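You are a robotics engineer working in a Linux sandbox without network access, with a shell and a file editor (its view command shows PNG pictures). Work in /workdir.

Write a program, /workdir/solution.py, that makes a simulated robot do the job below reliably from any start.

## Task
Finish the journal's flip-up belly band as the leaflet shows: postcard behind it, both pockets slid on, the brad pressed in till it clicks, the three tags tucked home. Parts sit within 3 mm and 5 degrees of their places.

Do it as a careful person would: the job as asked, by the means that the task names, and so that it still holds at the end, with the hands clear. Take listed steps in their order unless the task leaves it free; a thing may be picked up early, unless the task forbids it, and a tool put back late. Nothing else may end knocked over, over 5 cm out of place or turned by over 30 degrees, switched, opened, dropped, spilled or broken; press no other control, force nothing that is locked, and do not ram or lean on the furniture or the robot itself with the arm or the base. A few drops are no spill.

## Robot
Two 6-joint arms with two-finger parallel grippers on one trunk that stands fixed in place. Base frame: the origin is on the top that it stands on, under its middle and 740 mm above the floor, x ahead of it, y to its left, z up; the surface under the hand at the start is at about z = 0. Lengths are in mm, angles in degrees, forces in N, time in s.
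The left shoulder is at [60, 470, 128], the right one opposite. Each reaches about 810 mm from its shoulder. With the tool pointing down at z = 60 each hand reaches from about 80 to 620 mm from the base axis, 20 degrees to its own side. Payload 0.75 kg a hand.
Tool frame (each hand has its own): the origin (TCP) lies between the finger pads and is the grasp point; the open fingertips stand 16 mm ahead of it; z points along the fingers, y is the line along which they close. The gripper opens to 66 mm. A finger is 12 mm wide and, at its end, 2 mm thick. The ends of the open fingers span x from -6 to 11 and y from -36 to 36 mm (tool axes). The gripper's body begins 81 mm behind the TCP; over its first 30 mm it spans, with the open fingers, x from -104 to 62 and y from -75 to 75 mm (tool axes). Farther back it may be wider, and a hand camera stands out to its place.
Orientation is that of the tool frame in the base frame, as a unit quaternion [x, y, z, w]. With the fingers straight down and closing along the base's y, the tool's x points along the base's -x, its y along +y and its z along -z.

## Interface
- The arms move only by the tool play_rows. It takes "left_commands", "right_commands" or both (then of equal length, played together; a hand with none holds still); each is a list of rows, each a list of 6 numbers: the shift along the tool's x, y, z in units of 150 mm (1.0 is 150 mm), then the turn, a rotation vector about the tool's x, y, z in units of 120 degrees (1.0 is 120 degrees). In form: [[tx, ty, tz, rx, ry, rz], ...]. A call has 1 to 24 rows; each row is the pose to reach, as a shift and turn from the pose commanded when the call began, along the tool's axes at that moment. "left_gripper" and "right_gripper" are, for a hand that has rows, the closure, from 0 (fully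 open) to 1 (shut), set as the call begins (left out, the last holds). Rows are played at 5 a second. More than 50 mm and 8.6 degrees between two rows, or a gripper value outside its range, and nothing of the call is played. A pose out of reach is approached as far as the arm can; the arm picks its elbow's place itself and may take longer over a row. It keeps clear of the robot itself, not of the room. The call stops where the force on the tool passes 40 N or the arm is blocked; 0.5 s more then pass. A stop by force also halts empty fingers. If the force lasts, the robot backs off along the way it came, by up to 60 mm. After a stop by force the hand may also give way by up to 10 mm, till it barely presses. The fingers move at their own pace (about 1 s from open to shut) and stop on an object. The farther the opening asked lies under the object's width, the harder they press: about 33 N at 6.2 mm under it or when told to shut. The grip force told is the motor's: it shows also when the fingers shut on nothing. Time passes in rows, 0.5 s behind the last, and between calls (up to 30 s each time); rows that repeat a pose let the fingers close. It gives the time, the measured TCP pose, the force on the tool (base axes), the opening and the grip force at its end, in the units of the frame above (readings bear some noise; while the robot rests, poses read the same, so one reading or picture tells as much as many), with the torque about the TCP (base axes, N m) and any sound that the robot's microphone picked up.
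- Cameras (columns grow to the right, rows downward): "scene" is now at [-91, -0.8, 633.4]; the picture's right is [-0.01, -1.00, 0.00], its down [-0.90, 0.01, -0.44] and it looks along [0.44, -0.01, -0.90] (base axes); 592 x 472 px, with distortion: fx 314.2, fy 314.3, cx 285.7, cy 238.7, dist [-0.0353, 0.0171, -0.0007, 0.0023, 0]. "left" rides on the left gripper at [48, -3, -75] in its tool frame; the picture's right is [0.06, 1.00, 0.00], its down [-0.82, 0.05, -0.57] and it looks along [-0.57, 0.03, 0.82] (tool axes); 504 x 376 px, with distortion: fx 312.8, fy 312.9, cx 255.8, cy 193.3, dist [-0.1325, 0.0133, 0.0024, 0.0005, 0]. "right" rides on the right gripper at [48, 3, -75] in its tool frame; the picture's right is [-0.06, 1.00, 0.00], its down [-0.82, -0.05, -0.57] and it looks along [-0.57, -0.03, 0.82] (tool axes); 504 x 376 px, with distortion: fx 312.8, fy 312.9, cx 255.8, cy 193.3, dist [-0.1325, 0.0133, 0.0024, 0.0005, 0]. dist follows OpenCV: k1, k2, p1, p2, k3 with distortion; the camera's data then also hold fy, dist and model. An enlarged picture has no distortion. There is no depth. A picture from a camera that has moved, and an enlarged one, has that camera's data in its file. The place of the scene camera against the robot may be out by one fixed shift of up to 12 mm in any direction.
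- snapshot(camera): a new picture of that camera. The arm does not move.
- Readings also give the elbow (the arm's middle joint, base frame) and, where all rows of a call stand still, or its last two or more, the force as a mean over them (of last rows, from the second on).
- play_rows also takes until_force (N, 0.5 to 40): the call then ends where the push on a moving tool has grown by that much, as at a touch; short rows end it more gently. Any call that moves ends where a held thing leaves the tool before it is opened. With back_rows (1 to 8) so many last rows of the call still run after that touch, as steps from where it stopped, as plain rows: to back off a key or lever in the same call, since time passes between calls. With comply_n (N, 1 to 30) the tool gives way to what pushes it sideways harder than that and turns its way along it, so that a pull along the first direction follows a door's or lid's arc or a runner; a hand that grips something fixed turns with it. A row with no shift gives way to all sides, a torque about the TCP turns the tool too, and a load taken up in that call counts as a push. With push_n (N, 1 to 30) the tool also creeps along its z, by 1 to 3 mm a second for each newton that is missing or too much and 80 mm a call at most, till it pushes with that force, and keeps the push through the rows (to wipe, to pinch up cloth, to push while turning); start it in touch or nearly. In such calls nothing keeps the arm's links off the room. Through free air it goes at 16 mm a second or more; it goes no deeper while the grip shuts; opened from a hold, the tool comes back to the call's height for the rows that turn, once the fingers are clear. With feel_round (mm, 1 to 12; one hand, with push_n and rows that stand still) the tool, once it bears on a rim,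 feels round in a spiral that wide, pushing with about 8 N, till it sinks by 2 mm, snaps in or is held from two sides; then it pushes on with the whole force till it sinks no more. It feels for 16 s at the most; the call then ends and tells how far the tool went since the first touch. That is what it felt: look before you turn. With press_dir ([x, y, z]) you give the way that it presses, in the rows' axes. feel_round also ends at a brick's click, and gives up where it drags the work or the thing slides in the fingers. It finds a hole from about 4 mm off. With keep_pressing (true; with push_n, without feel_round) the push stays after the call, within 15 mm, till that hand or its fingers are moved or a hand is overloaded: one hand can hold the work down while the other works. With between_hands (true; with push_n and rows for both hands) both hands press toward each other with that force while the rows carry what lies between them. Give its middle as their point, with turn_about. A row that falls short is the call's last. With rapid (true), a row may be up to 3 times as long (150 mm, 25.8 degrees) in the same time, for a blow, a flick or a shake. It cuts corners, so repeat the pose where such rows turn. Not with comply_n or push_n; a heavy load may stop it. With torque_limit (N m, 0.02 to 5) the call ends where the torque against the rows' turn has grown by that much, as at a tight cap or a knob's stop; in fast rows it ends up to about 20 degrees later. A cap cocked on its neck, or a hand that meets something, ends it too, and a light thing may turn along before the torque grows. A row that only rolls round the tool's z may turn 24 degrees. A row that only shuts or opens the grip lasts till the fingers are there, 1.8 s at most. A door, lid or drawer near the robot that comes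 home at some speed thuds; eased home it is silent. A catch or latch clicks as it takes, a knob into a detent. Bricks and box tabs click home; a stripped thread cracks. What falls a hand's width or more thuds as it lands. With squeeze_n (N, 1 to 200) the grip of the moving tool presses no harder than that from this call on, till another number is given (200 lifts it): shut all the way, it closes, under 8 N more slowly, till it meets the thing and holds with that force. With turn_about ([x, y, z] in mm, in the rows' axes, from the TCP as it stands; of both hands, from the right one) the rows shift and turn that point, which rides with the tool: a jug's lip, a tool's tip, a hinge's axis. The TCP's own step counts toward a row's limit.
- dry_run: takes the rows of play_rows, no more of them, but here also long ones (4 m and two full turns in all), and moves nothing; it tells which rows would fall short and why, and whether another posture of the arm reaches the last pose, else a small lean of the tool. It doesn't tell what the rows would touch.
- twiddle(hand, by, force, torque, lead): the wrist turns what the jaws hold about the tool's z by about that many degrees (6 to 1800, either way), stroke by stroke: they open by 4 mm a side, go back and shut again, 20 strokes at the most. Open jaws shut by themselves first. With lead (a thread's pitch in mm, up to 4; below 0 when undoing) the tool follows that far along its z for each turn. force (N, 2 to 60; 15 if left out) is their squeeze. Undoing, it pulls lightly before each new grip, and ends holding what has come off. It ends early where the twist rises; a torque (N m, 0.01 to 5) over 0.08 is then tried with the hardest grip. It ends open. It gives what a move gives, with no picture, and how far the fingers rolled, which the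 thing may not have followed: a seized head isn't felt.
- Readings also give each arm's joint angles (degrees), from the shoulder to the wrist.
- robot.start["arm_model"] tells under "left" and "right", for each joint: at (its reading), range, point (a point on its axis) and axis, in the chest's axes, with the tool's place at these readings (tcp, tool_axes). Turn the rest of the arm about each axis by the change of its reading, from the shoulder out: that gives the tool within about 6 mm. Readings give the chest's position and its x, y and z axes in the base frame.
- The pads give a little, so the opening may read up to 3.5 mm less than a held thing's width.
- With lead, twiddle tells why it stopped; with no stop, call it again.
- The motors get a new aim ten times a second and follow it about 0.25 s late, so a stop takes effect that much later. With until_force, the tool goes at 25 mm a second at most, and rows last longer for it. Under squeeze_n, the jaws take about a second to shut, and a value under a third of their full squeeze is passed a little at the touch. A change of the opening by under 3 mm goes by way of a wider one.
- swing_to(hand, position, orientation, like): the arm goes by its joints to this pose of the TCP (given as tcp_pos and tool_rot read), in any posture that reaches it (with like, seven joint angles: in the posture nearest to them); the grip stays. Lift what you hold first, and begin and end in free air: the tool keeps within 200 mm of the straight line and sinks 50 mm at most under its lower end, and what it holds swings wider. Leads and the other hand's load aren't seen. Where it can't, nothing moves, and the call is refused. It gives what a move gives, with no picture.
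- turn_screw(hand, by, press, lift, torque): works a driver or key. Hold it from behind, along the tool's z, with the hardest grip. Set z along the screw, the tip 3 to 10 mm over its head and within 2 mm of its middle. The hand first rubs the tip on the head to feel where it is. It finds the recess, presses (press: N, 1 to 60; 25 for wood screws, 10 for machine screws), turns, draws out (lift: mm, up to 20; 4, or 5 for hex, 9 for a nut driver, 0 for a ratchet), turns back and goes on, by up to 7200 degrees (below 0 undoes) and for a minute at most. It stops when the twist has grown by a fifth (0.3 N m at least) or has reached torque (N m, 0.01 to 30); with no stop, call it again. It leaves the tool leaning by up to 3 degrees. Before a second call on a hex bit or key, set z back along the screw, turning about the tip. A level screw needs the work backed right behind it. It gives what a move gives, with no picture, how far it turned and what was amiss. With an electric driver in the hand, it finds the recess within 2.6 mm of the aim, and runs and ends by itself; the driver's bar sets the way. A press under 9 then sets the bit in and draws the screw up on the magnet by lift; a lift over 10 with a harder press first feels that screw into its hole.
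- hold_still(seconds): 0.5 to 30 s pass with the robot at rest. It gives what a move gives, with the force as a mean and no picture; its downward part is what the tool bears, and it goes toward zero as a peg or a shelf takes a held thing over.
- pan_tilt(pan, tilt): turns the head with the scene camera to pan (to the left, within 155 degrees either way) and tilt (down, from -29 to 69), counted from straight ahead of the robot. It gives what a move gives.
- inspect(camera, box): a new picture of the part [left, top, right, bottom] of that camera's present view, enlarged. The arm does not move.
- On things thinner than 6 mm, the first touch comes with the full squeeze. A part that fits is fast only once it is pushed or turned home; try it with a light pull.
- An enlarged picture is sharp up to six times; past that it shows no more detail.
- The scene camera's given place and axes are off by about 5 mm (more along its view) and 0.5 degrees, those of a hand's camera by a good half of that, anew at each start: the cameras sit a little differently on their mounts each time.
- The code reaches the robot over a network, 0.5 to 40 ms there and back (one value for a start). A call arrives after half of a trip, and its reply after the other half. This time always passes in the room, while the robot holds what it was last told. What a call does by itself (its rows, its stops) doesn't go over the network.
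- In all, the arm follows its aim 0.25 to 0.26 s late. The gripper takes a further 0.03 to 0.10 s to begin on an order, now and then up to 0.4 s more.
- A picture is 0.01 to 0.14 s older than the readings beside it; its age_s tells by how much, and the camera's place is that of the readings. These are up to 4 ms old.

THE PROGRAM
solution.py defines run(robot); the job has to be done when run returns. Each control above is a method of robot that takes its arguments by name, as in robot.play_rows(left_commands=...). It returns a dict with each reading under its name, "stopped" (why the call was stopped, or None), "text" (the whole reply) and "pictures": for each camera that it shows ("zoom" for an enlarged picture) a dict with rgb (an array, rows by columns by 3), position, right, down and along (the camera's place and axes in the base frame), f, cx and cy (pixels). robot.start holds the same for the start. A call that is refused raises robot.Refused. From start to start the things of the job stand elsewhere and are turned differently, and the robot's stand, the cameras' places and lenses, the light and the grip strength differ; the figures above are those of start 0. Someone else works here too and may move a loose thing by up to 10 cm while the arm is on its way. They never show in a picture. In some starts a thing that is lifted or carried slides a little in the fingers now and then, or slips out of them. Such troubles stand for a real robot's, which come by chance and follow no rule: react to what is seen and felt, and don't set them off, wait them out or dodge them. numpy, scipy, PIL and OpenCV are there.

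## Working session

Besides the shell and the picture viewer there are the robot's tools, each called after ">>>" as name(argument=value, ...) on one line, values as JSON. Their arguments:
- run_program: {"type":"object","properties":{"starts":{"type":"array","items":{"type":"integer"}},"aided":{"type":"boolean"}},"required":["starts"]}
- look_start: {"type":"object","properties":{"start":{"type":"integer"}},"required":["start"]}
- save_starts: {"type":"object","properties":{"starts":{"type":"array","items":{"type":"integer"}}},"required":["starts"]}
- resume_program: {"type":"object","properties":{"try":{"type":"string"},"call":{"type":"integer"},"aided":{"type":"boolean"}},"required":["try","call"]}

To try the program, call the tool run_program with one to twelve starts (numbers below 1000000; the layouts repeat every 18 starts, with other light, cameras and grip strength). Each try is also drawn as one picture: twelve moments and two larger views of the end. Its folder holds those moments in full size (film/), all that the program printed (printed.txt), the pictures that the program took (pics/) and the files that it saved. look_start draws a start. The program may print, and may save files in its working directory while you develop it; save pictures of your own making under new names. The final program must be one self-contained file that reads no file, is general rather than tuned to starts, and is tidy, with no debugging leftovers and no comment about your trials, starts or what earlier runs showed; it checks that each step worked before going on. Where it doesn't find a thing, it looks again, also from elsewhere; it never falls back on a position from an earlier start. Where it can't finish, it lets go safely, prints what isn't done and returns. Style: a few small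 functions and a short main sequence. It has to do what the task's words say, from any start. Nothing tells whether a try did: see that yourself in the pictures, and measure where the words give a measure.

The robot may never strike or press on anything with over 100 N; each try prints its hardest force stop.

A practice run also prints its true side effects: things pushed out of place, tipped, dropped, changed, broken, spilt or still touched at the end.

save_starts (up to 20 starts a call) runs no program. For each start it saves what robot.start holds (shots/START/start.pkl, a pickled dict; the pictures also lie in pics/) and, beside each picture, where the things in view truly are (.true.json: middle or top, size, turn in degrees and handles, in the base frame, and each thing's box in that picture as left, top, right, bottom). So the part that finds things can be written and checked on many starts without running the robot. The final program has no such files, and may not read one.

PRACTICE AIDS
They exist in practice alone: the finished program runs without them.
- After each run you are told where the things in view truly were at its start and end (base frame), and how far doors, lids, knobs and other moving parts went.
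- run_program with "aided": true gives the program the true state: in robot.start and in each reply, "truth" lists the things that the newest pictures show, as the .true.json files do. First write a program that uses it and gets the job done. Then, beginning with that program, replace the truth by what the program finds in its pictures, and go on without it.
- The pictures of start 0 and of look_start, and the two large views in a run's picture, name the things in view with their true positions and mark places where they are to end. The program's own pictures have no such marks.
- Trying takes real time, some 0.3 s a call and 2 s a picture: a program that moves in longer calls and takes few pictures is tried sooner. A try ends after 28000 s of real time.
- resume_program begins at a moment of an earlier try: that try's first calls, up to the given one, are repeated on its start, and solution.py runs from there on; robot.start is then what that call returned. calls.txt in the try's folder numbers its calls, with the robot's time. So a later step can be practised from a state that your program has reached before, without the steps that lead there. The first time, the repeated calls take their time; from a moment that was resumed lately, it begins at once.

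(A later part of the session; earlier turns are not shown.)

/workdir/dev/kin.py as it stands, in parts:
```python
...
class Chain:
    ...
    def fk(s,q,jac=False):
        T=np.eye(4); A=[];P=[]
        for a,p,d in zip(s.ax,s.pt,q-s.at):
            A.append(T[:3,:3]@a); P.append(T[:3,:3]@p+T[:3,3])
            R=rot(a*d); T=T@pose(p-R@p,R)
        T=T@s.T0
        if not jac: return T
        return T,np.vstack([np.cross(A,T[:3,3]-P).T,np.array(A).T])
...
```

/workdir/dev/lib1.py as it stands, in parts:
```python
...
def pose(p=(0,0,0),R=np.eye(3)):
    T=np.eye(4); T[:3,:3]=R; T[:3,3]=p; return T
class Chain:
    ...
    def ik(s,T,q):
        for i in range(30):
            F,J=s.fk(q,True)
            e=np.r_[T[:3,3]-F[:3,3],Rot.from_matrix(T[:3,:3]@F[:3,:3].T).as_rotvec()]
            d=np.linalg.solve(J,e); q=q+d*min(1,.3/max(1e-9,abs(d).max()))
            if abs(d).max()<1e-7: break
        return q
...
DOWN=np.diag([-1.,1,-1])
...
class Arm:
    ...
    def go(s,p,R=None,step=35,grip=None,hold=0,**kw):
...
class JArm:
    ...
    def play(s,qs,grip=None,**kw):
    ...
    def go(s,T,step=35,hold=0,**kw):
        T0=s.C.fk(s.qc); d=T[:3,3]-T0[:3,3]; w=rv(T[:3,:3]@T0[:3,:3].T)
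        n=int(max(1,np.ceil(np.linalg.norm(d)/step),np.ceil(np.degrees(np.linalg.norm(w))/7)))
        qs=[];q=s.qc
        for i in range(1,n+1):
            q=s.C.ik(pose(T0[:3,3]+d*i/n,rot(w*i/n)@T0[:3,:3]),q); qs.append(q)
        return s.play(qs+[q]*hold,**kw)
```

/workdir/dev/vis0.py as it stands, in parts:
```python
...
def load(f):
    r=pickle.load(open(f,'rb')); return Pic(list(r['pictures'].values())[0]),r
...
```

View /workdir/pics/a.png

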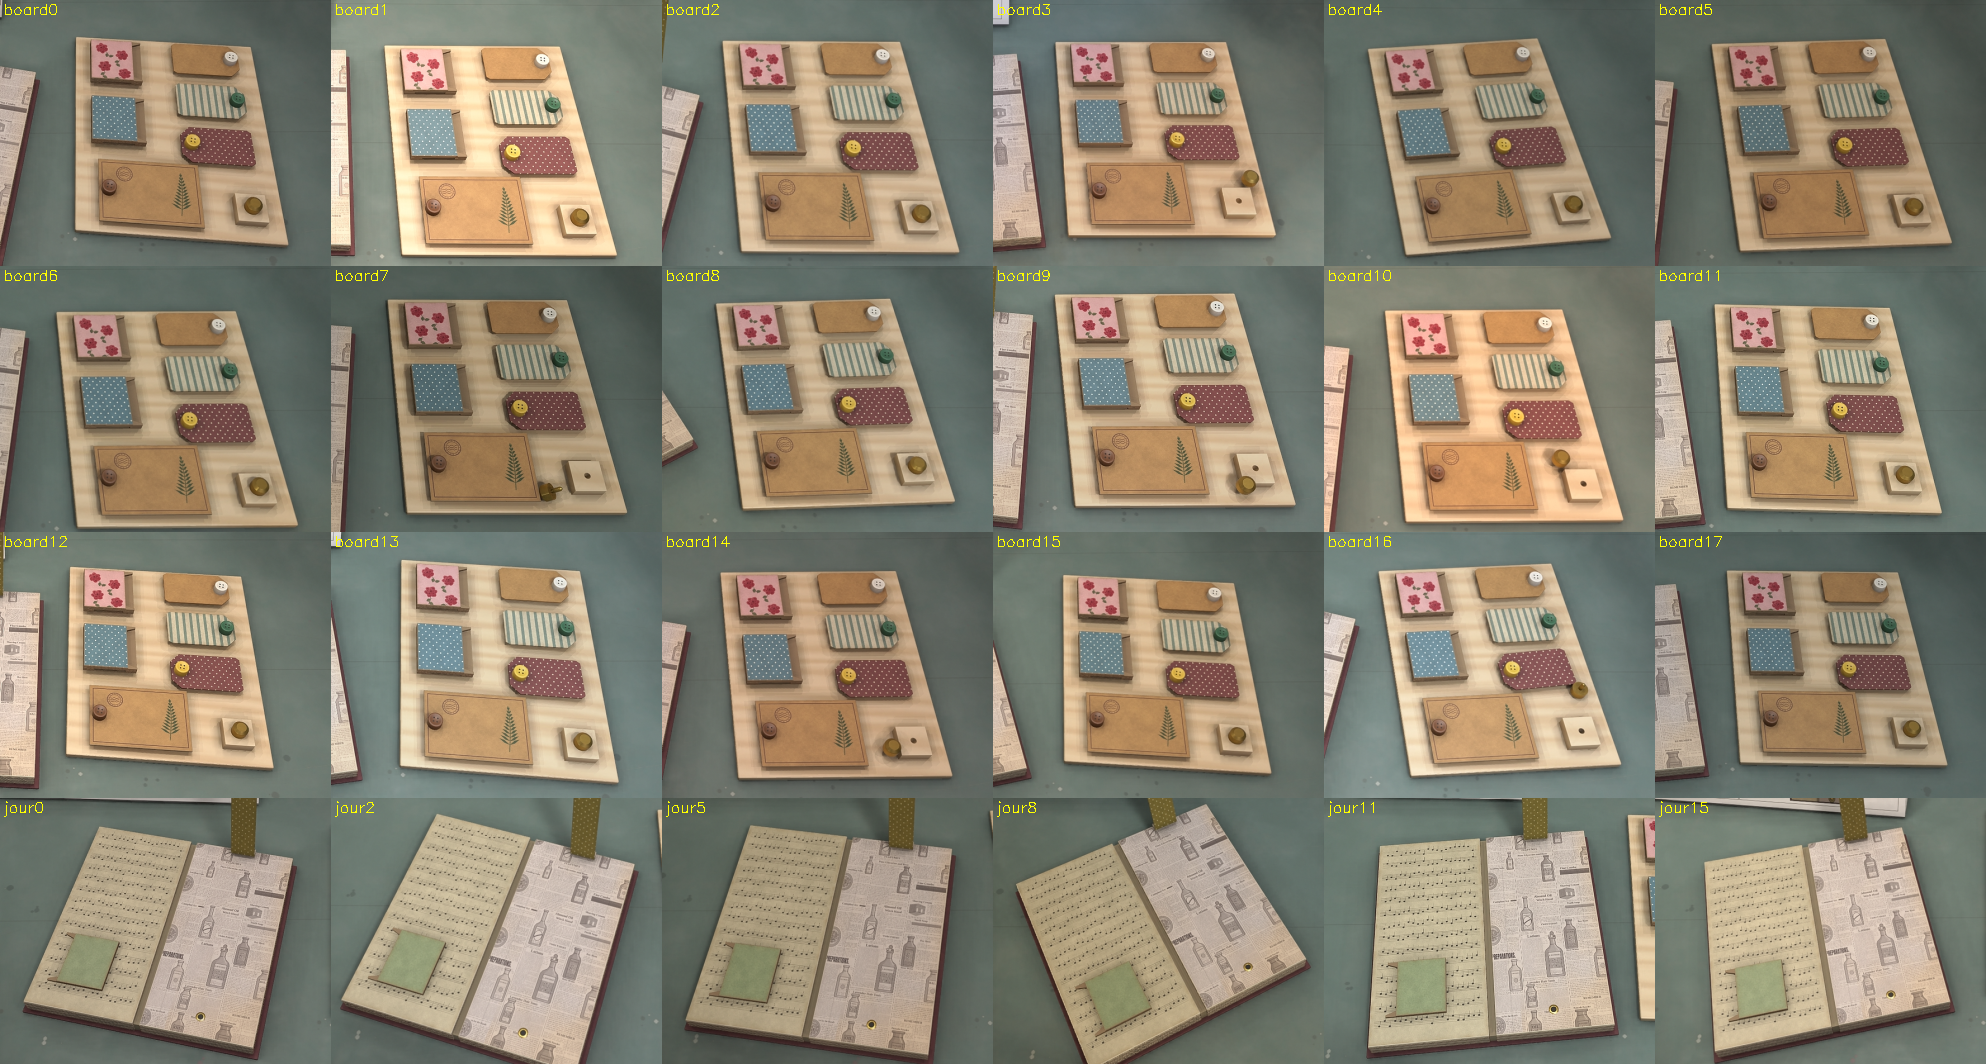

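```bash
cd /workdir/dev; head -c 0 /dev/null; grep -n "^inv\|^def rv\|^rv" lib1.py; cat > e7.py <<'E'
def run(robot):
    np.set_printoptions(precision=2,suppress=True,linewidth=200)
    L,R=JArm(robot,'left'),JArm(robot,'right')
    L.go(pose(L.T[:3,3]*[1,1,0]+[0,0,280],DOWN)); L.go(pose([200,420,280],DOWN))
    rng=np.random.default_rng(0)
    d=np.radians([.17,1.3,.55,.5,.35,.4])
    log=[]
    for k,(P,b) in enumerate([([200,-20,90],[0,-1.15,.2,.5,-.2,-.25]),([260,-220,90],[0,-.35,.2,.5,-.2,-.25])]):
        b=np.radians(b)
        R.go(pose(P,DOWN),hold=3); q0=R.C.ik(pose(P,DOWN),R.q)
        for mode in range(2):
          for t in range(70):
            sg=np.where(rng.random(6)<.5+np.clip((q0-R.q)/np.radians(2),-.45,.45),1,-1)
            lead=sg*rng.uniform(0,1,6)*(d*1.3+np.radians(.6))
            q=R.q.copy(); c0=R.qc.copy(); t0=R.last['time']
            r=R.play([q+b+lead]*4+([q+b] if mode==0 else []))
            log.append(dict(k=k,mode=mode,q=q,c0=c0,c=q+b+lead,q1=R.q.copy(),qr=R.qr.copy(),dt=r['time']-t0,F=R.F,T=R.T))
    pickle.dump(log,open('log.pkl','wb'))
E
cat lib1.py e7.py > ../solution.py
cat > plot.py <<'E'
import numpy as np,cv2
def scatter(sets,W=330,H=260,title=''):
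    im=np.full((H,W,3),255,np.uint8); X=np.concatenate([s[0] for s in sets]);Y=np.concatenate([s[1] for s in sets])
    x0,x1,y0,y1=X.min(),X.max()+1e-9,Y.min(),Y.max()+1e-9
    f=lambda x,y:(int(35+(x-x0)/(x1-x0)*(W-45)),int(H-20-(y-y0)/(y1-y0)*(H-40)))
    for a,b,ax in((x0,x1,0),(y0,y1,1)):
        st=10**np.floor(np.log10((b-a)/2)); st*=1 if (b-a)/st<7 else 2 if (b-a)/st<14 else 5
        for t in np.arange(np.ceil(a/st),b/st)*st:
            p,q=(f(t,y0),f(t,y1)) if ax==0 else (f(x0,t),f(x1,t))
            cv2.line(im,p,q,(215,215,215),1); cv2.putText(im,'%g'%round(t,4),(p[0]-10,p[1]+14) if ax==0 else (0,p[1]+4),0,.35,(0,0,0),1)
    for s,c in zip(sets,[(255,0,0),(0,0,255),(0,160,0),(0,140,255),(160,0,160),(0,0,0)]):
        for x,y in zip(*s): cv2.circle(im,f(x,y),2,c,-1)
    cv2.putText(im,title,(40,12),0,.45,(0,0,0),1); return im
def save(rows,n='a'): cv2.imwrite(f'/workdir/pics/{n}.png',np.vstack([np.hstack(r) for r in rows]))
E
```

```text
73:inv=np.linalg.inv
74:def rv(R): return Rot.from_matrix(R).as_rotvec()
```

>>> run_program(starts=[1], aided=true)

```text
start 1: the program ran to its end; ended at 412 s after 284 calls; force stops 0; side effects: none; picture: runs/011_start1/film.png
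truly, at the start (base frame, mm): open journal middle [245.0, 65.0, 14.0], turned -91.0 degrees; fern postcard middle [168.0, -175.0, 20.0], turned -90.0 degrees; rose pocket middle [330.0, -145.0, 20.0], turned -90.0 degrees; blue pocket middle [250.0, -145.0, 20.0], turned -90.0 degrees; kraft button tag middle [344.0, -250.0, 20.0], turned -90.0 degrees; striped button tag middle [286.0, -250.0, 20.0], turned -90.0 degrees; dotted button tag middle [228.0, -250.0, 20.0], turned -90.0 degrees; brass brad middle [157.0, -275.0, 20.0], turned -90.0 degrees; belly band middle [361.0, 4.0, 132.0], turned to 97.0 degrees (shut 0.0, open 150.0); belly band leaflet middle [507.0, 172.0, 133.0], turned -91.0 degrees; ephemera board middle [250.0, -205.0, 10.0], turned -90.0 degrees
truly, at the end (base frame, mm): open journal middle [245.0, 65.0, 14.0], turned -91.0 degrees; fern postcard middle [168.0, -175.0, 20.0], turned -90.0 degrees; rose pocket middle [330.0, -145.0, 20.0], turned -90.0 degrees; blue pocket middle [250.0, -145.0, 20.0], turned -90.0 degrees; kraft button tag middle [344.0, -250.0, 20.0], turned -90.0 degrees; striped button tag middle [286.0, -250.0, 20.0], turned -90.0 degrees; dotted button tag middle [228.0, -250.0, 20.0], turned -90.0 degrees; brass brad middle [157.0, -275.0, 20.0], turned -90.0 degrees; ephemera board middle [250.0, -205.0, 10.0], turned -90.0 degrees; belly band middle [361.0, 4.0, 132.0], turned to 97.0 degrees (shut 0.0, open 150.0); pink toddler t-shirt middle [288.0, 556.0, 23.0]; belly band leaflet middle [507.0, 172.0, 133.0], turned -91.0 degrees
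truly, parts that move: belly band turns from 0 (shut) to 150 (open) degrees: 97 at the start, 97 to 97 on the way, 97 at the end
```

```bash
cd /workdir/dev; cat > p1.py <<'E'
from plot import *
import pickle
L=pickle.load(open('../runs/011_start1/log.pkl','rb'))
rows=[]
for k in (0,1):
  r=[]
  for j in range(6):
    r.append(scatter([(np.degrees([l['c'][j]-l['q'][j] for l in L if l['k']==k and l['mode']==m]),np.degrees([l['q1'][j]-l['q'][j] for l in L if l['k']==k and l['mode']==m])) for m in (0,1)],title=f'post {k} joint {j}',H=330))
  rows.append(r)
save(rows); print([round(l['dt'],2) for l in L[65:75]])
E
python p1.py
```

```text
[1.6, 1.5, 1.5, 1.5, 1.8, 1.3, 1.4, 1.3, 1.3, 1.4]
```

View /workdir/pics/a.png

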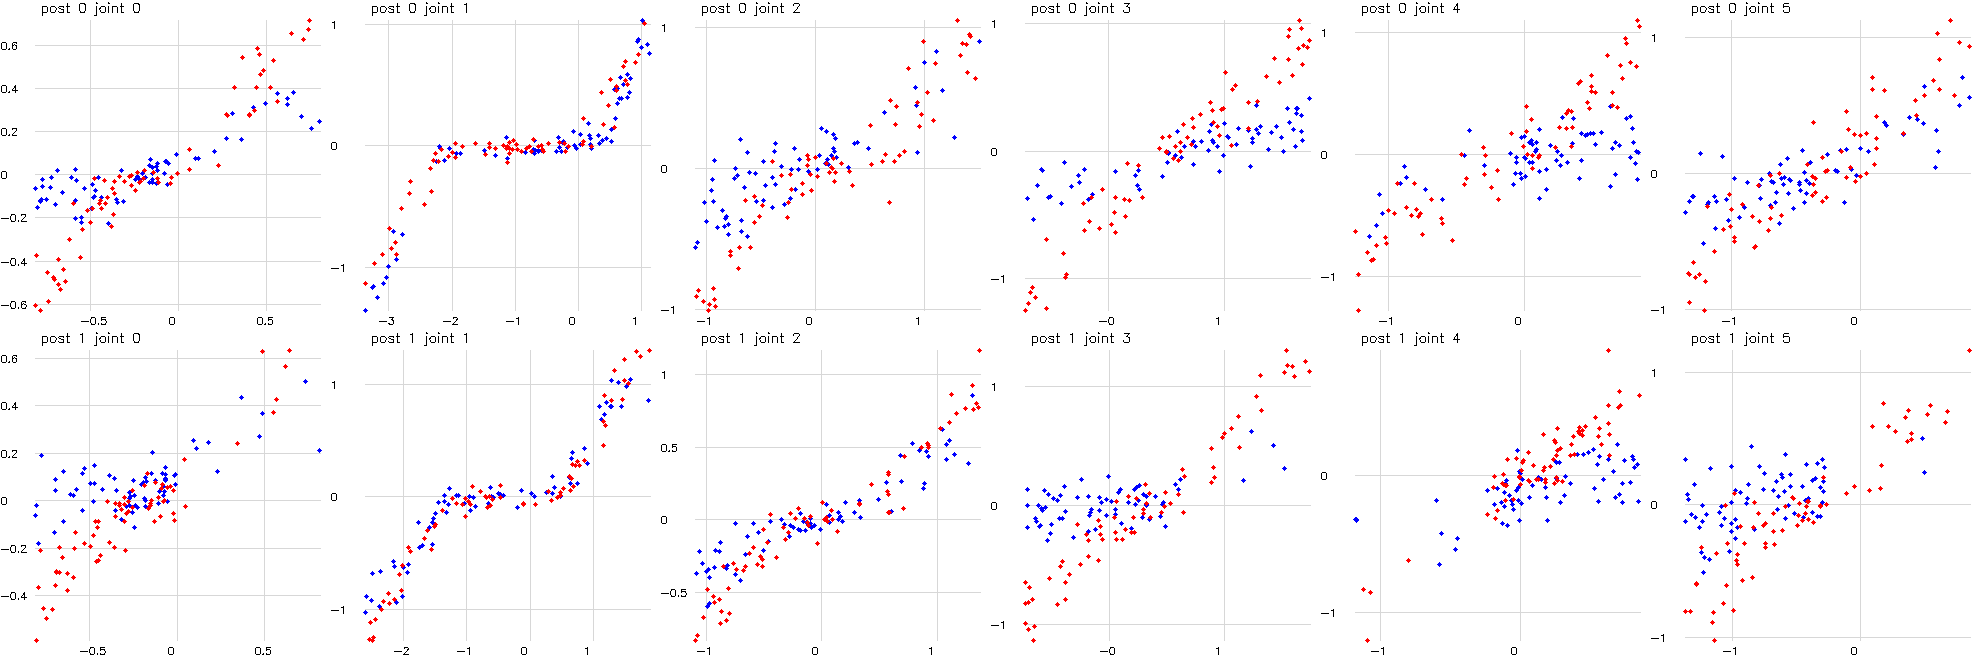

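```bash
cd /workdir/dev; cat > p1.py <<'E'
from plot import *
from kin import *
import pickle
np.set_printoptions(precision=3,suppress=True,linewidth=200)
L=pickle.load(open('../runs/011_start1/log.pkl','rb'))
st=pickle.load(open('../shots/1/start.pkl','rb')); C=Chain(st,'right')
res=np.array([l['T'][:3,3]-C.fk(l['qr'])[:3,3] for l in L]); print(res[:140].mean(0),res[:140].std(0),res[140:].mean(0),res[140:].std(0))
rr=np.array([np.degrees(Rot.from_matrix(l['T'][:3,:3]@C.fk(l['qr'])[:3,:3].T).as_rotvec()) for l in L]); print(rr.mean(0),rr.std(0))
for l in L:
    F,J=C.fk(l['qr'],True); J=J[:3]; s=np.radians(.03)**2
    l['f']=l['qr']+s*J.T@np.linalg.solve(s*J@J.T+.01*np.eye(3),l['T'][:3,3]-F[:3,3]-res.mean(0))
for a,l in zip(L,L[1:]): l['f0']=a['f']
L=L[1:140]+L[141:]
rows=[]
for k in (0,1):
  r=[]
  for j in range(6):
    r.append(scatter([(np.degrees([l['c'][j]-l['f0'][j] for l in L if l['k']==k and l['mode']==m]),np.degrees([l['f'][j]-l['f0'][j] for l in L if l['k']==k and l['mode']==m])) for m in (1,)],title=f'post {k} joint {j}',H=330))
  rows.append(r)
for k in (0,1):
  S=[l for l in L if l['k']==k and l['mode']==1]
  rows.append([scatter([(np.arange(len(S)),np.degrees([l['c'][j]-l['f'][j] for l in S]))],title=f'cmd-read post {k} joint {j}',H=200) for j in range(6)])
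save(rows)
E
python p1.py
```

```text
[-0.062  0.047  0.01 ] [0.244 0.213 0.276] [-0.075  0.072  0.002] [0.241 0.223 0.225]
[-0.005  0.01  -0.007] [0.064 0.056 0.064]
```

View /workdir/pics/a.png

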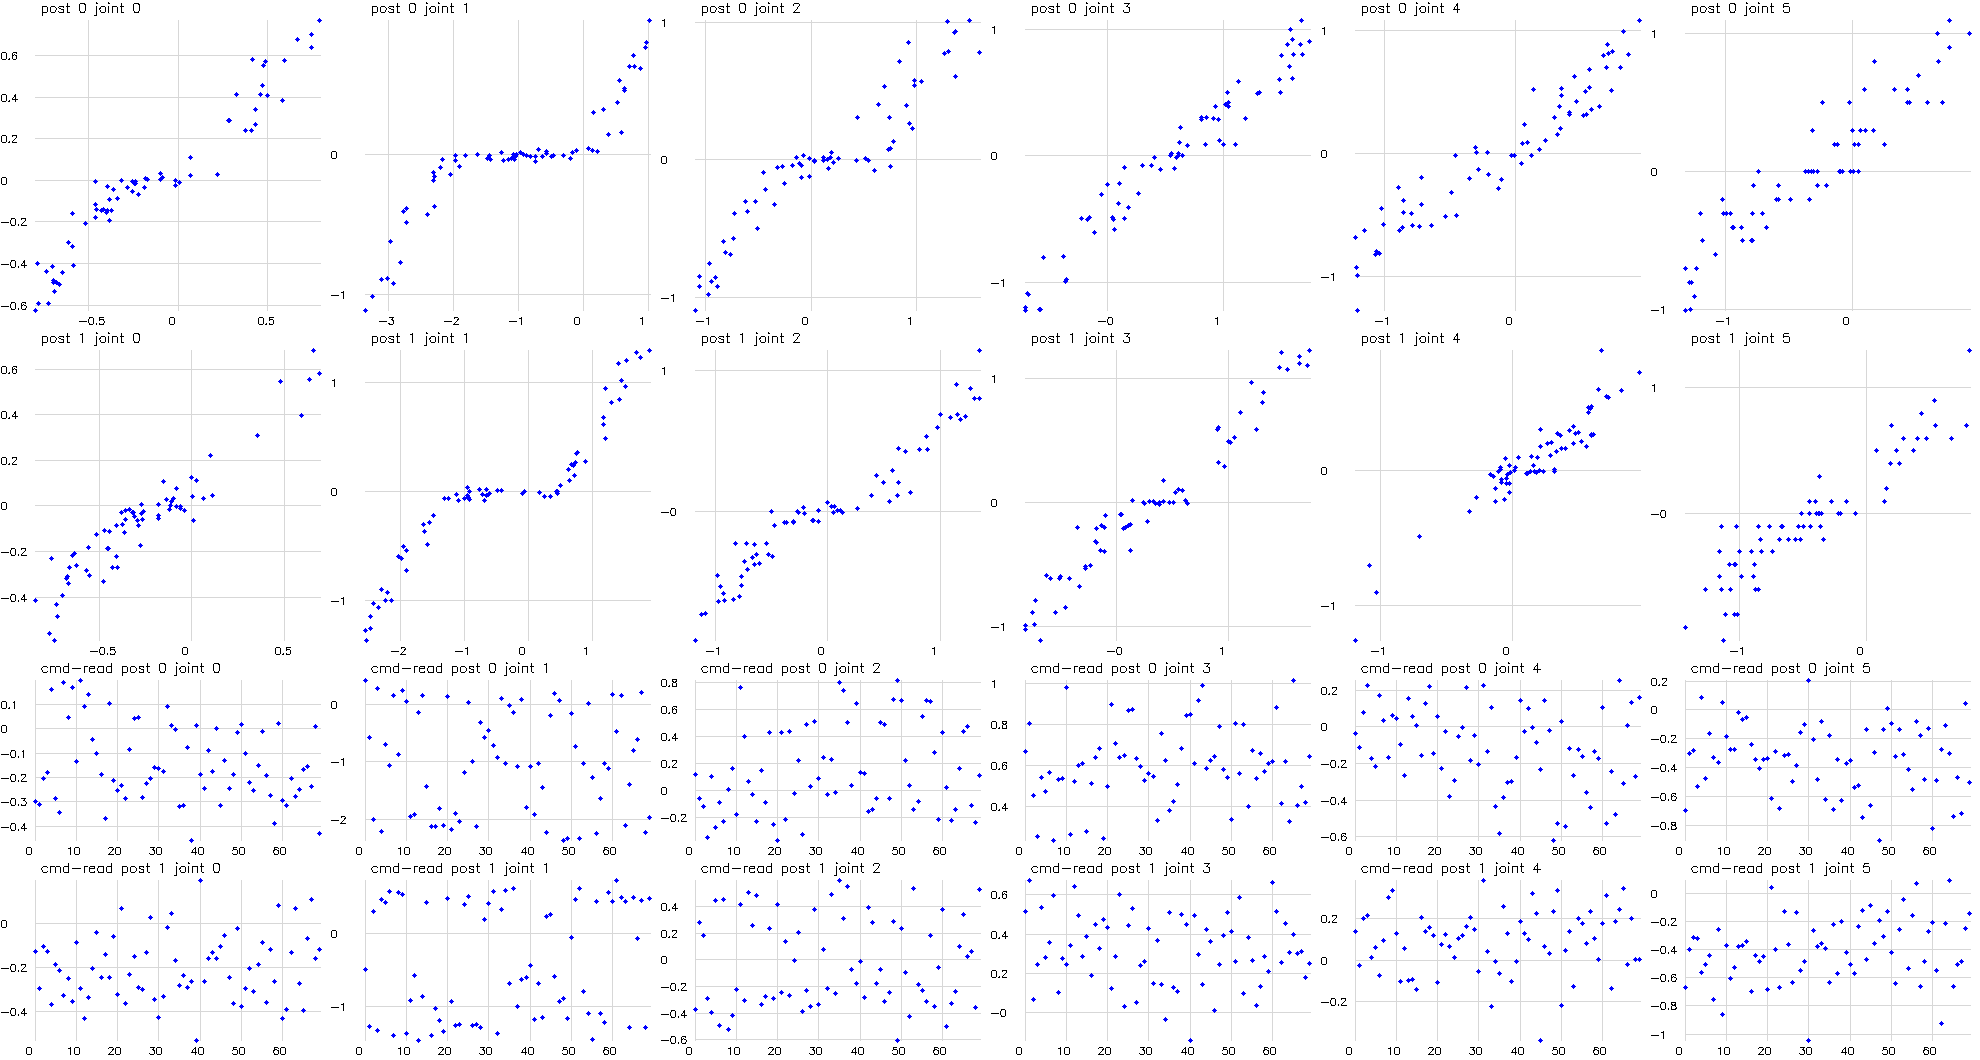

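```bash
cd /workdir/dev; cat > e7.py <<'E'
def run(robot):
    np.set_printoptions(precision=2,suppress=True,linewidth=200)
    L,R=JArm(robot,'left'),JArm(robot,'right')
    L.go(pose(L.T[:3,3]*[1,1,0]+[0,0,280],DOWN)); L.go(pose([200,420,280],DOWN))
    d=np.radians([.17,1.1,.45,.25,.25,.3])
    log=[]
    P=[200,-20,90]
    R.go(pose(P,DOWN),hold=3); q0=R.C.ik(pose(P,DOWN),R.q)
    for k in range(4):
        sg=1-2*(k%2)
        for t in range(60):
            c=q0+sg*(d+np.radians(.03)*(t-30))
            r=R.play([c]); log.append(dict(k=k,c=c,qr=R.qr.copy(),t=r['time'],F=R.F,T=R.T))
    for t in range(30):
        r=R.play([c]); log.append(dict(k=4,c=c,qr=R.qr.copy(),t=r['time'],F=R.F,T=R.T))
    pickle.dump(log,open('log.pkl','wb'))
E
cat lib1.py e7.py > ../solution.py
cat > p1.py <<'E'
from plot import *
from kin import *
import pickle,sys
np.set_printoptions(precision=3,suppress=True,linewidth=200)
L=pickle.load(open(f'../runs/{sys.argv[1]}/log.pkl','rb'))
st=pickle.load(open('../shots/1/start.pkl','rb')); C=Chain(st,'right')
for l in L:
    F,J=C.fk(l['qr'],True); J=J[:3]; s=np.radians(.03)**2
    l['f']=l['qr']+s*J.T@np.linalg.solve(s*J@J.T+.01*np.eye(3),l['T'][:3,3]-F[:3,3])
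rows=[[scatter([(np.degrees([l['f'][j] for l in L if l['k']==k]),np.degrees([l['c'][j]-l['f'][j] for l in L if l['k']==k])) for k in range(5)],title=f'cmd-read vs read, joint {j}',W=600,H=330) for j in js] for js in((0,1,2),(3,4,5))]
save(rows)
E
```

```text
(no output)
```

>>> run_program(starts=[1], aided=true)

```text
start 1: the program ran to its end; ended at 205 s after 273 calls; force stops 0; side effects: none; picture: runs/012_start1/film.png
truly, at the start (base frame, mm): open journal middle [245.0, 65.0, 14.0], turned -91.0 degrees; fern postcard middle [168.0, -175.0, 20.0], turned -90.0 degrees; rose pocket middle [330.0, -145.0, 20.0], turned -90.0 degrees; blue pocket middle [250.0, -145.0, 20.0], turned -90.0 degrees; kraft button tag middle [344.0, -250.0, 20.0], turned -90.0 degrees; striped button tag middle [286.0, -250.0, 20.0], turned -90.0 degrees; dotted button tag middle [228.0, -250.0, 20.0], turned -90.0 degrees; brass brad middle [157.0, -275.0, 20.0], turned -90.0 degrees; belly band middle [361.0, 4.0, 132.0], turned to 97.0 degrees (shut 0.0, open 150.0); belly band leaflet middle [507.0, 172.0, 133.0], turned -91.0 degrees; ephemera board middle [250.0, -205.0, 10.0], turned -90.0 degrees
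truly, at the end (base frame, mm): open journal middle [245.0, 65.0, 14.0], turned -91.0 degrees; fern postcard middle [168.0, -175.0, 20.0], turned -90.0 degrees; rose pocket middle [330.0, -145.0, 20.0], turned -90.0 degrees; blue pocket middle [250.0, -145.0, 20.0], turned -90.0 degrees; kraft button tag middle [344.0, -250.0, 20.0], turned -90.0 degrees; striped button tag middle [286.0, -250.0, 20.0], turned -90.0 degrees; dotted button tag middle [228.0, -250.0, 20.0], turned -90.0 degrees; brass brad middle [157.0, -275.0, 20.0], turned -90.0 degrees; belly band middle [361.0, 4.0, 132.0], turned to 97.0 degrees (shut 0.0, open 150.0); ephemera board middle [250.0, -205.0, 10.0], turned -90.0 degrees; pink toddler t-shirt middle [288.0, 556.0, 23.0]; belly band leaflet middle [507.0, 172.0, 133.0], turned -91.0 degrees
truly, parts that move: belly band turns from 0 (shut) to 150 (open) degrees: 97 at the start, 97 to 97 on the way, 97 at the end
```

```bash
cd /workdir/dev; python p1.py 012_start1
```

```text
(no output)
```

View /workdir/pics/a.png

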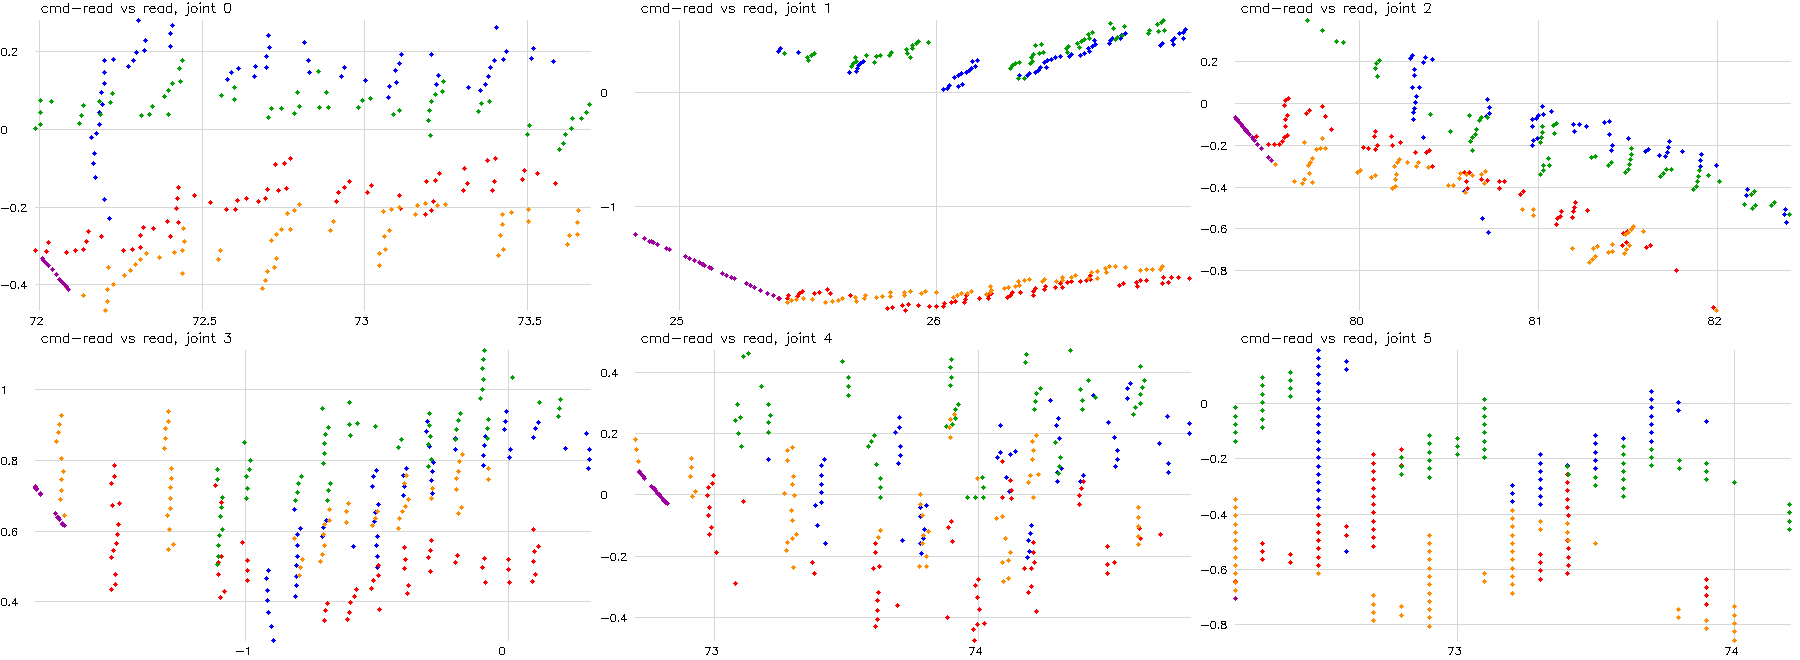

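```bash
cd /workdir/dev; cat >> p1.py <<'E'
t=np.arange(len(L))[:150]
rows=[[scatter([(t,np.degrees([l['f'][j] for l in L[:150]])),(t,np.degrees([l['c'][j] for l in L[:150]]))],title=f'joint {j}',W=900,H=300) for j in js] for js in((0,1),(2,3),(4,5))]
save(rows)
E
python p1.py 012_start1
```

```text
(no output)
```

View /workdir/pics/a.png

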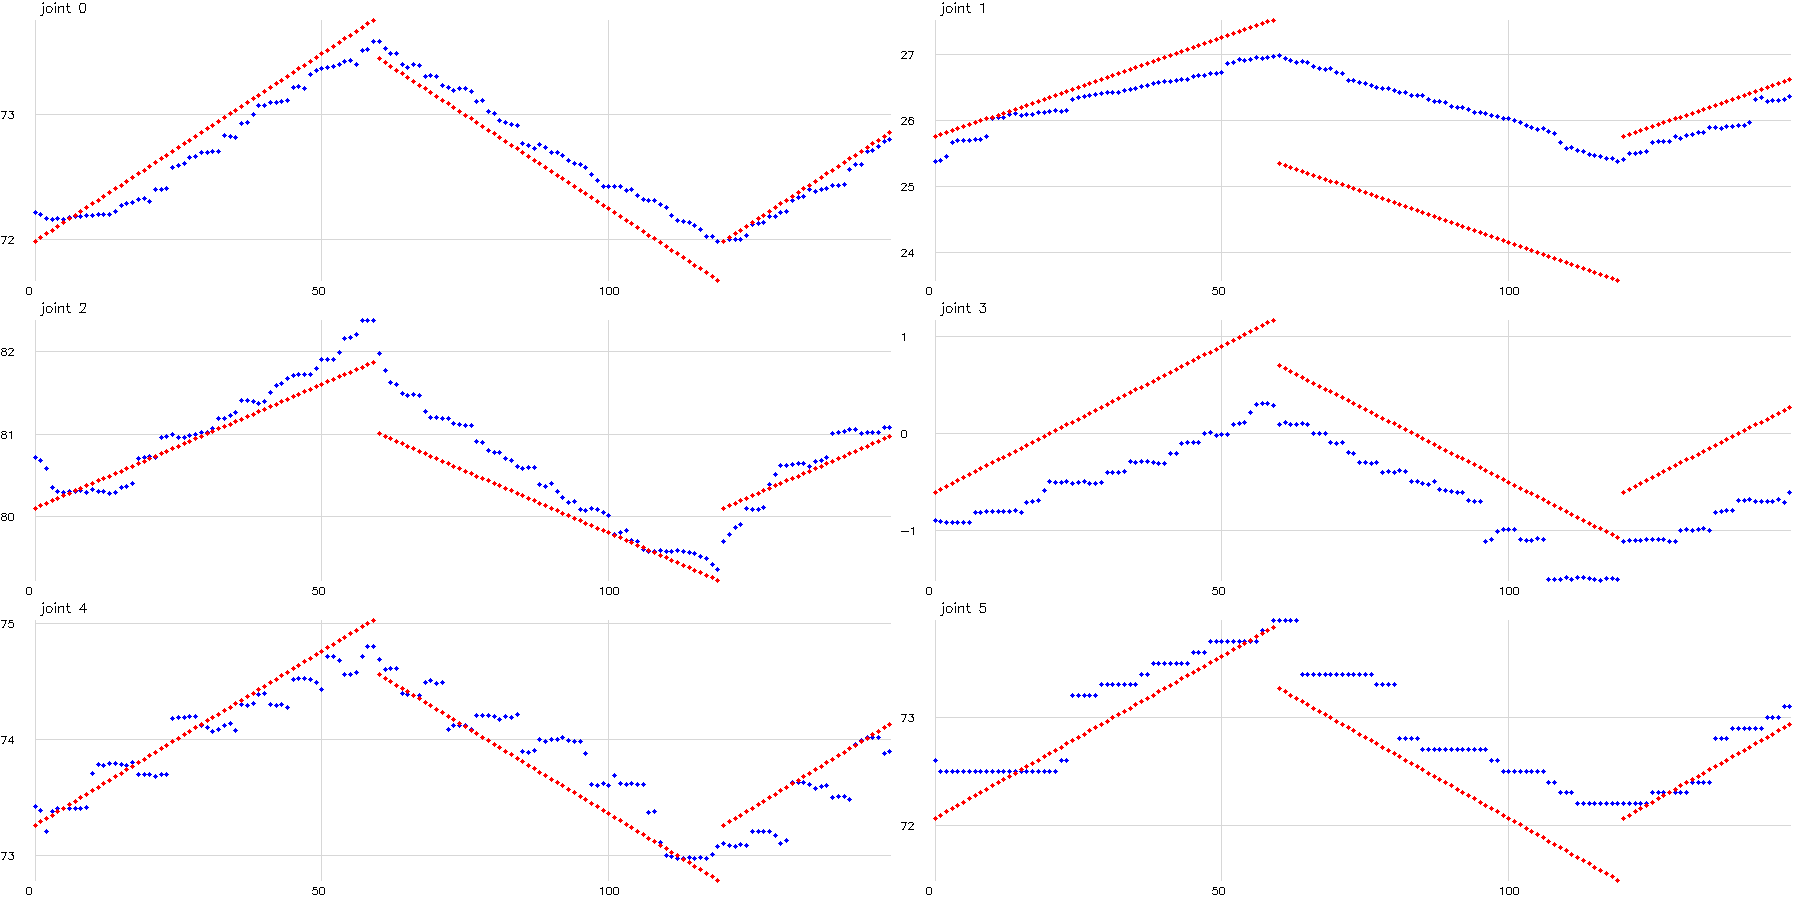

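```bash
cd /workdir/dev; sed -n '10,14p' ../runs/012_start1/calls.txt | cut -c1-300; cat > e7.py <<'E'
def run(robot):
    np.set_printoptions(precision=2,suppress=True,linewidth=200)
    L,R=JArm(robot,'left'),JArm(robot,'right')
    L.go(pose(L.T[:3,3]*[1,1,0]+[0,0,280],DOWN)); L.go(pose([200,420,280],DOWN))
    log=[]
    P=[200,-20,90]
    R.go(pose(P,DOWN),hold=3); q0=R.C.ik(pose(P,DOWN),R.q)
    def play(k,c):
        r=R.play(c); log.append(dict(k=k,c=c[-1],qr=R.qr.copy(),t=r['time'],F=R.F,T=R.T))
    for t in range(40):
        play(0,[q0+np.radians([1,2,1.5,1,1,1])*(-1)**t]*4)
    for t in range(50):
        play(1,[R.C.ik(pose(np.array(P)+[0,0,-.1*t],DOWN),q0)])
    for t in range(60):
        play(1,[R.C.ik(pose(np.array(P)+[.3*t,0,-5],DOWN),q0)])
    print(R.last['text']); print({k:v for k,v in R.last.items() if k not in('text','truth')})
    print(robot.dry_run(right_commands=[[0,0,.01,0,0,0]]))
    pickle.dump(log,open('log.pkl','wb'))
E
cat lib1.py e7.py > ../solution.py
```

```text
10 12.5 s play_rows
11 13.2 s play_rows
12 13.9 s play_rows
13 14.7 s play_rows
14 15.4 s play_rows
```

>>> run_program(starts=[1], aided=true)

```text
start 1: the program crashed; ended at 9 s after 5 calls; force stops 0; side effects: none; picture: runs/013_start1/film.png
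truly, at the start (base frame, mm): open journal middle [245.0, 65.0, 14.0], turned -91.0 degrees; fern postcard middle [168.0, -175.0, 20.0], turned -90.0 degrees; rose pocket middle [330.0, -145.0, 20.0], turned -90.0 degrees; blue pocket middle [250.0, -145.0, 20.0], turned -90.0 degrees; kraft button tag middle [344.0, -250.0, 20.0], turned -90.0 degrees; striped button tag middle [286.0, -250.0, 20.0], turned -90.0 degrees; dotted button tag middle [228.0, -250.0, 20.0], turned -90.0 degrees; brass brad middle [157.0, -275.0, 20.0], turned -90.0 degrees; belly band middle [361.0, 4.0, 132.0], turned to 97.0 degrees (shut 0.0, open 150.0); belly band leaflet middle [507.0, 172.0, 133.0], turned -91.0 degrees; ephemera board middle [250.0, -205.0, 10.0], turned -90.0 degrees
truly, at the end (base frame, mm): open journal middle [245.0, 65.0, 14.0], turned -91.0 degrees; fern postcard middle [168.0, -175.0, 20.0], turned -90.0 degrees; rose pocket middle [330.0, -145.0, 20.0], turned -90.0 degrees; blue pocket middle [250.0, -145.0, 20.0], turned -90.0 degrees; kraft button tag middle [344.0, -250.0, 20.0], turned -90.0 degrees; striped button tag middle [286.0, -250.0, 20.0], turned -90.0 degrees; dotted button tag middle [228.0, -250.0, 20.0], turned -90.0 degrees; brass brad middle [157.0, -275.0, 20.0], turned -90.0 degrees; belly band middle [361.0, 4.0, 132.0], turned to 97.0 degrees (shut 0.0, open 150.0); ephemera board middle [250.0, -205.0, 10.0], turned -90.0 degrees; pink toddler t-shirt middle [288.0, 556.0, 23.0]; belly band leaflet middle [507.0, 172.0, 133.0], turned -91.0 degrees
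truly, parts that move: belly band turns from 0 (shut) to 150 (open) degrees: 97 at the start, 97 to 97 on the way, 97 at the end
Traceback (most recent call last):
  File "solution.py", line 115, in run
    play(0,[q0+np.radians([1,2,1.5,1,1,1])*(-1)**t]*4)
    ~~~~^^^^^^^^^^^^^^^^^^^^^^^^^^^^^^^^^^^^^^^^^^^^^^
  File "solution.py", line 113, in play
    r=R.play(c); log.append(dict(k=k,c=c[-1],qr=R.qr.copy(),t=r['time'],F=R.F,T=R.T))
  File "solution.py", line 92, in play
    r=s.robot.play_rows(**a,**kw); s.read(r)
Refused: row 1 steps farther than a row can; nothing moved
```

```bash
cd /workdir/dev; sed -i '/^rows=.*cmd-read/d;/^save(rows)/d' p1.py; echo 'save(rows)' >> p1.py; python p1.py 013_start1; cut -c1-900 ../runs/013_start1/printed.txt | tail -30
```

```text
Traceback (most recent call last):
  File "solution.py", line 115, in run
    play(0,[q0+np.radians([1,2,1.5,1,1,1])*(-1)**t]*4)
    ~~~~^^^^^^^^^^^^^^^^^^^^^^^^^^^^^^^^^^^^^^^^^^^^^^
  File "solution.py", line 113, in play
    r=R.play(c); log.append(dict(k=k,c=c[-1],qr=R.qr.copy(),t=r['time'],F=R.F,T=R.T))
  File "solution.py", line 92, in play
    r=s.robot.play_rows(**a,**kw); s.read(r)
Refused: row 1 steps farther than a row can; nothing movedTraceback (most recent call last):
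  File "/workdir/dev/p1.py", line 5, in <module>
    L=pickle.load(open(f'../runs/{sys.argv[1]}/log.pkl','rb'))
                  ~~~~^^^^^^^^^^^^^^^^^^^^^^^^^^^^^^^^^^^^^^^
FileNotFoundError: [Errno 2] No such file or directory: '../runs/013_start1/log.pkl'
```

View /workdir/pics/a.png

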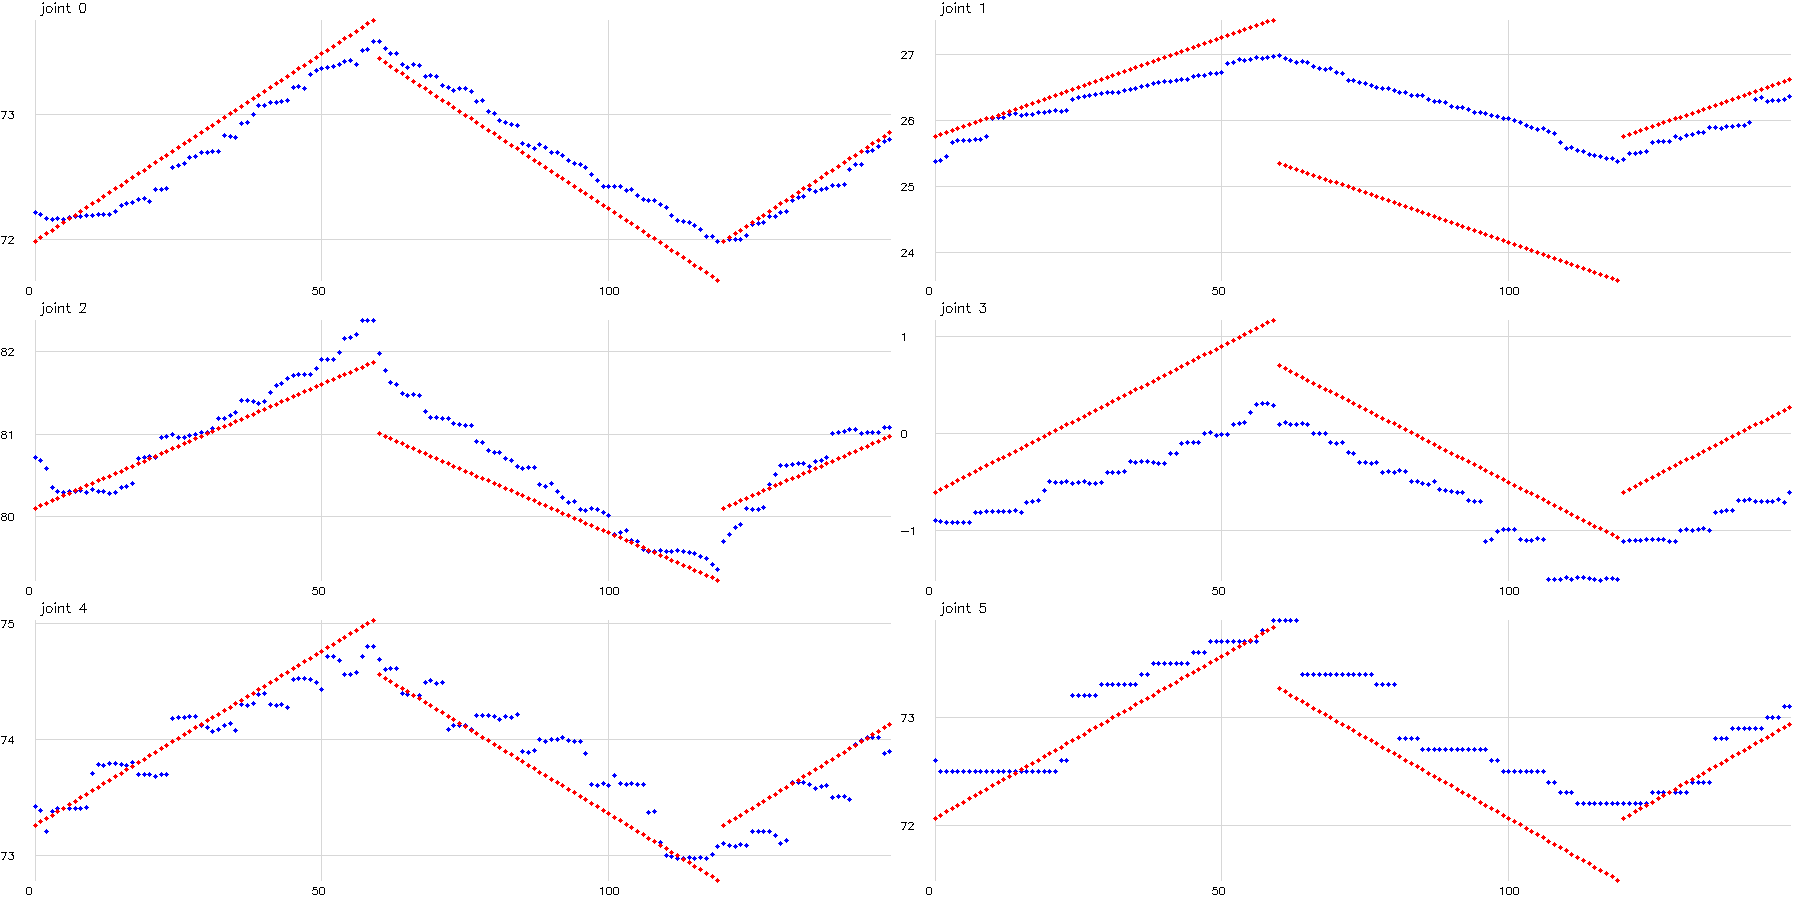

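```bash
cd /workdir/dev; sed -i 's|play(0,\[q0+np.radians(\[1,2,1.5,1,1,1\])\*(-1)\*\*t\]\*4)|play(0,[q0]+[q0+np.radians([1,2,1.5,1,1,1])*(-1)**t]*4)|' e7.py; cat lib1.py e7.py > ../solution.py
cat >> p1.py <<'E'
A=[l for l in L if l['k']==0][4:]
for o in (0,1): print('std',np.degrees([l['f'] for l in A[o::2]]).std(0),np.array([l['T'][:3,3] for l in A[o::2]]).std(0))
B=[l for l in L if l['k']==1]; t=np.arange(len(B))
rows=[[scatter([(t,np.degrees([l['f'][j] for l in B])),(t,np.degrees([l['c'][j] for l in B]))],title=f'joint {j}',W=500,H=260) for j in js] for js in((0,1,2),(3,4,5))]
rows.append([scatter([(t,np.array([l['T'][j,3] for l in B])),(t,np.array([C.fk(l['c'])[j,3] for l in B]))],title='xyz'[j],W=500,H=260) for j in range(3)])
save(rows)
E
```

```text
(no output)
```

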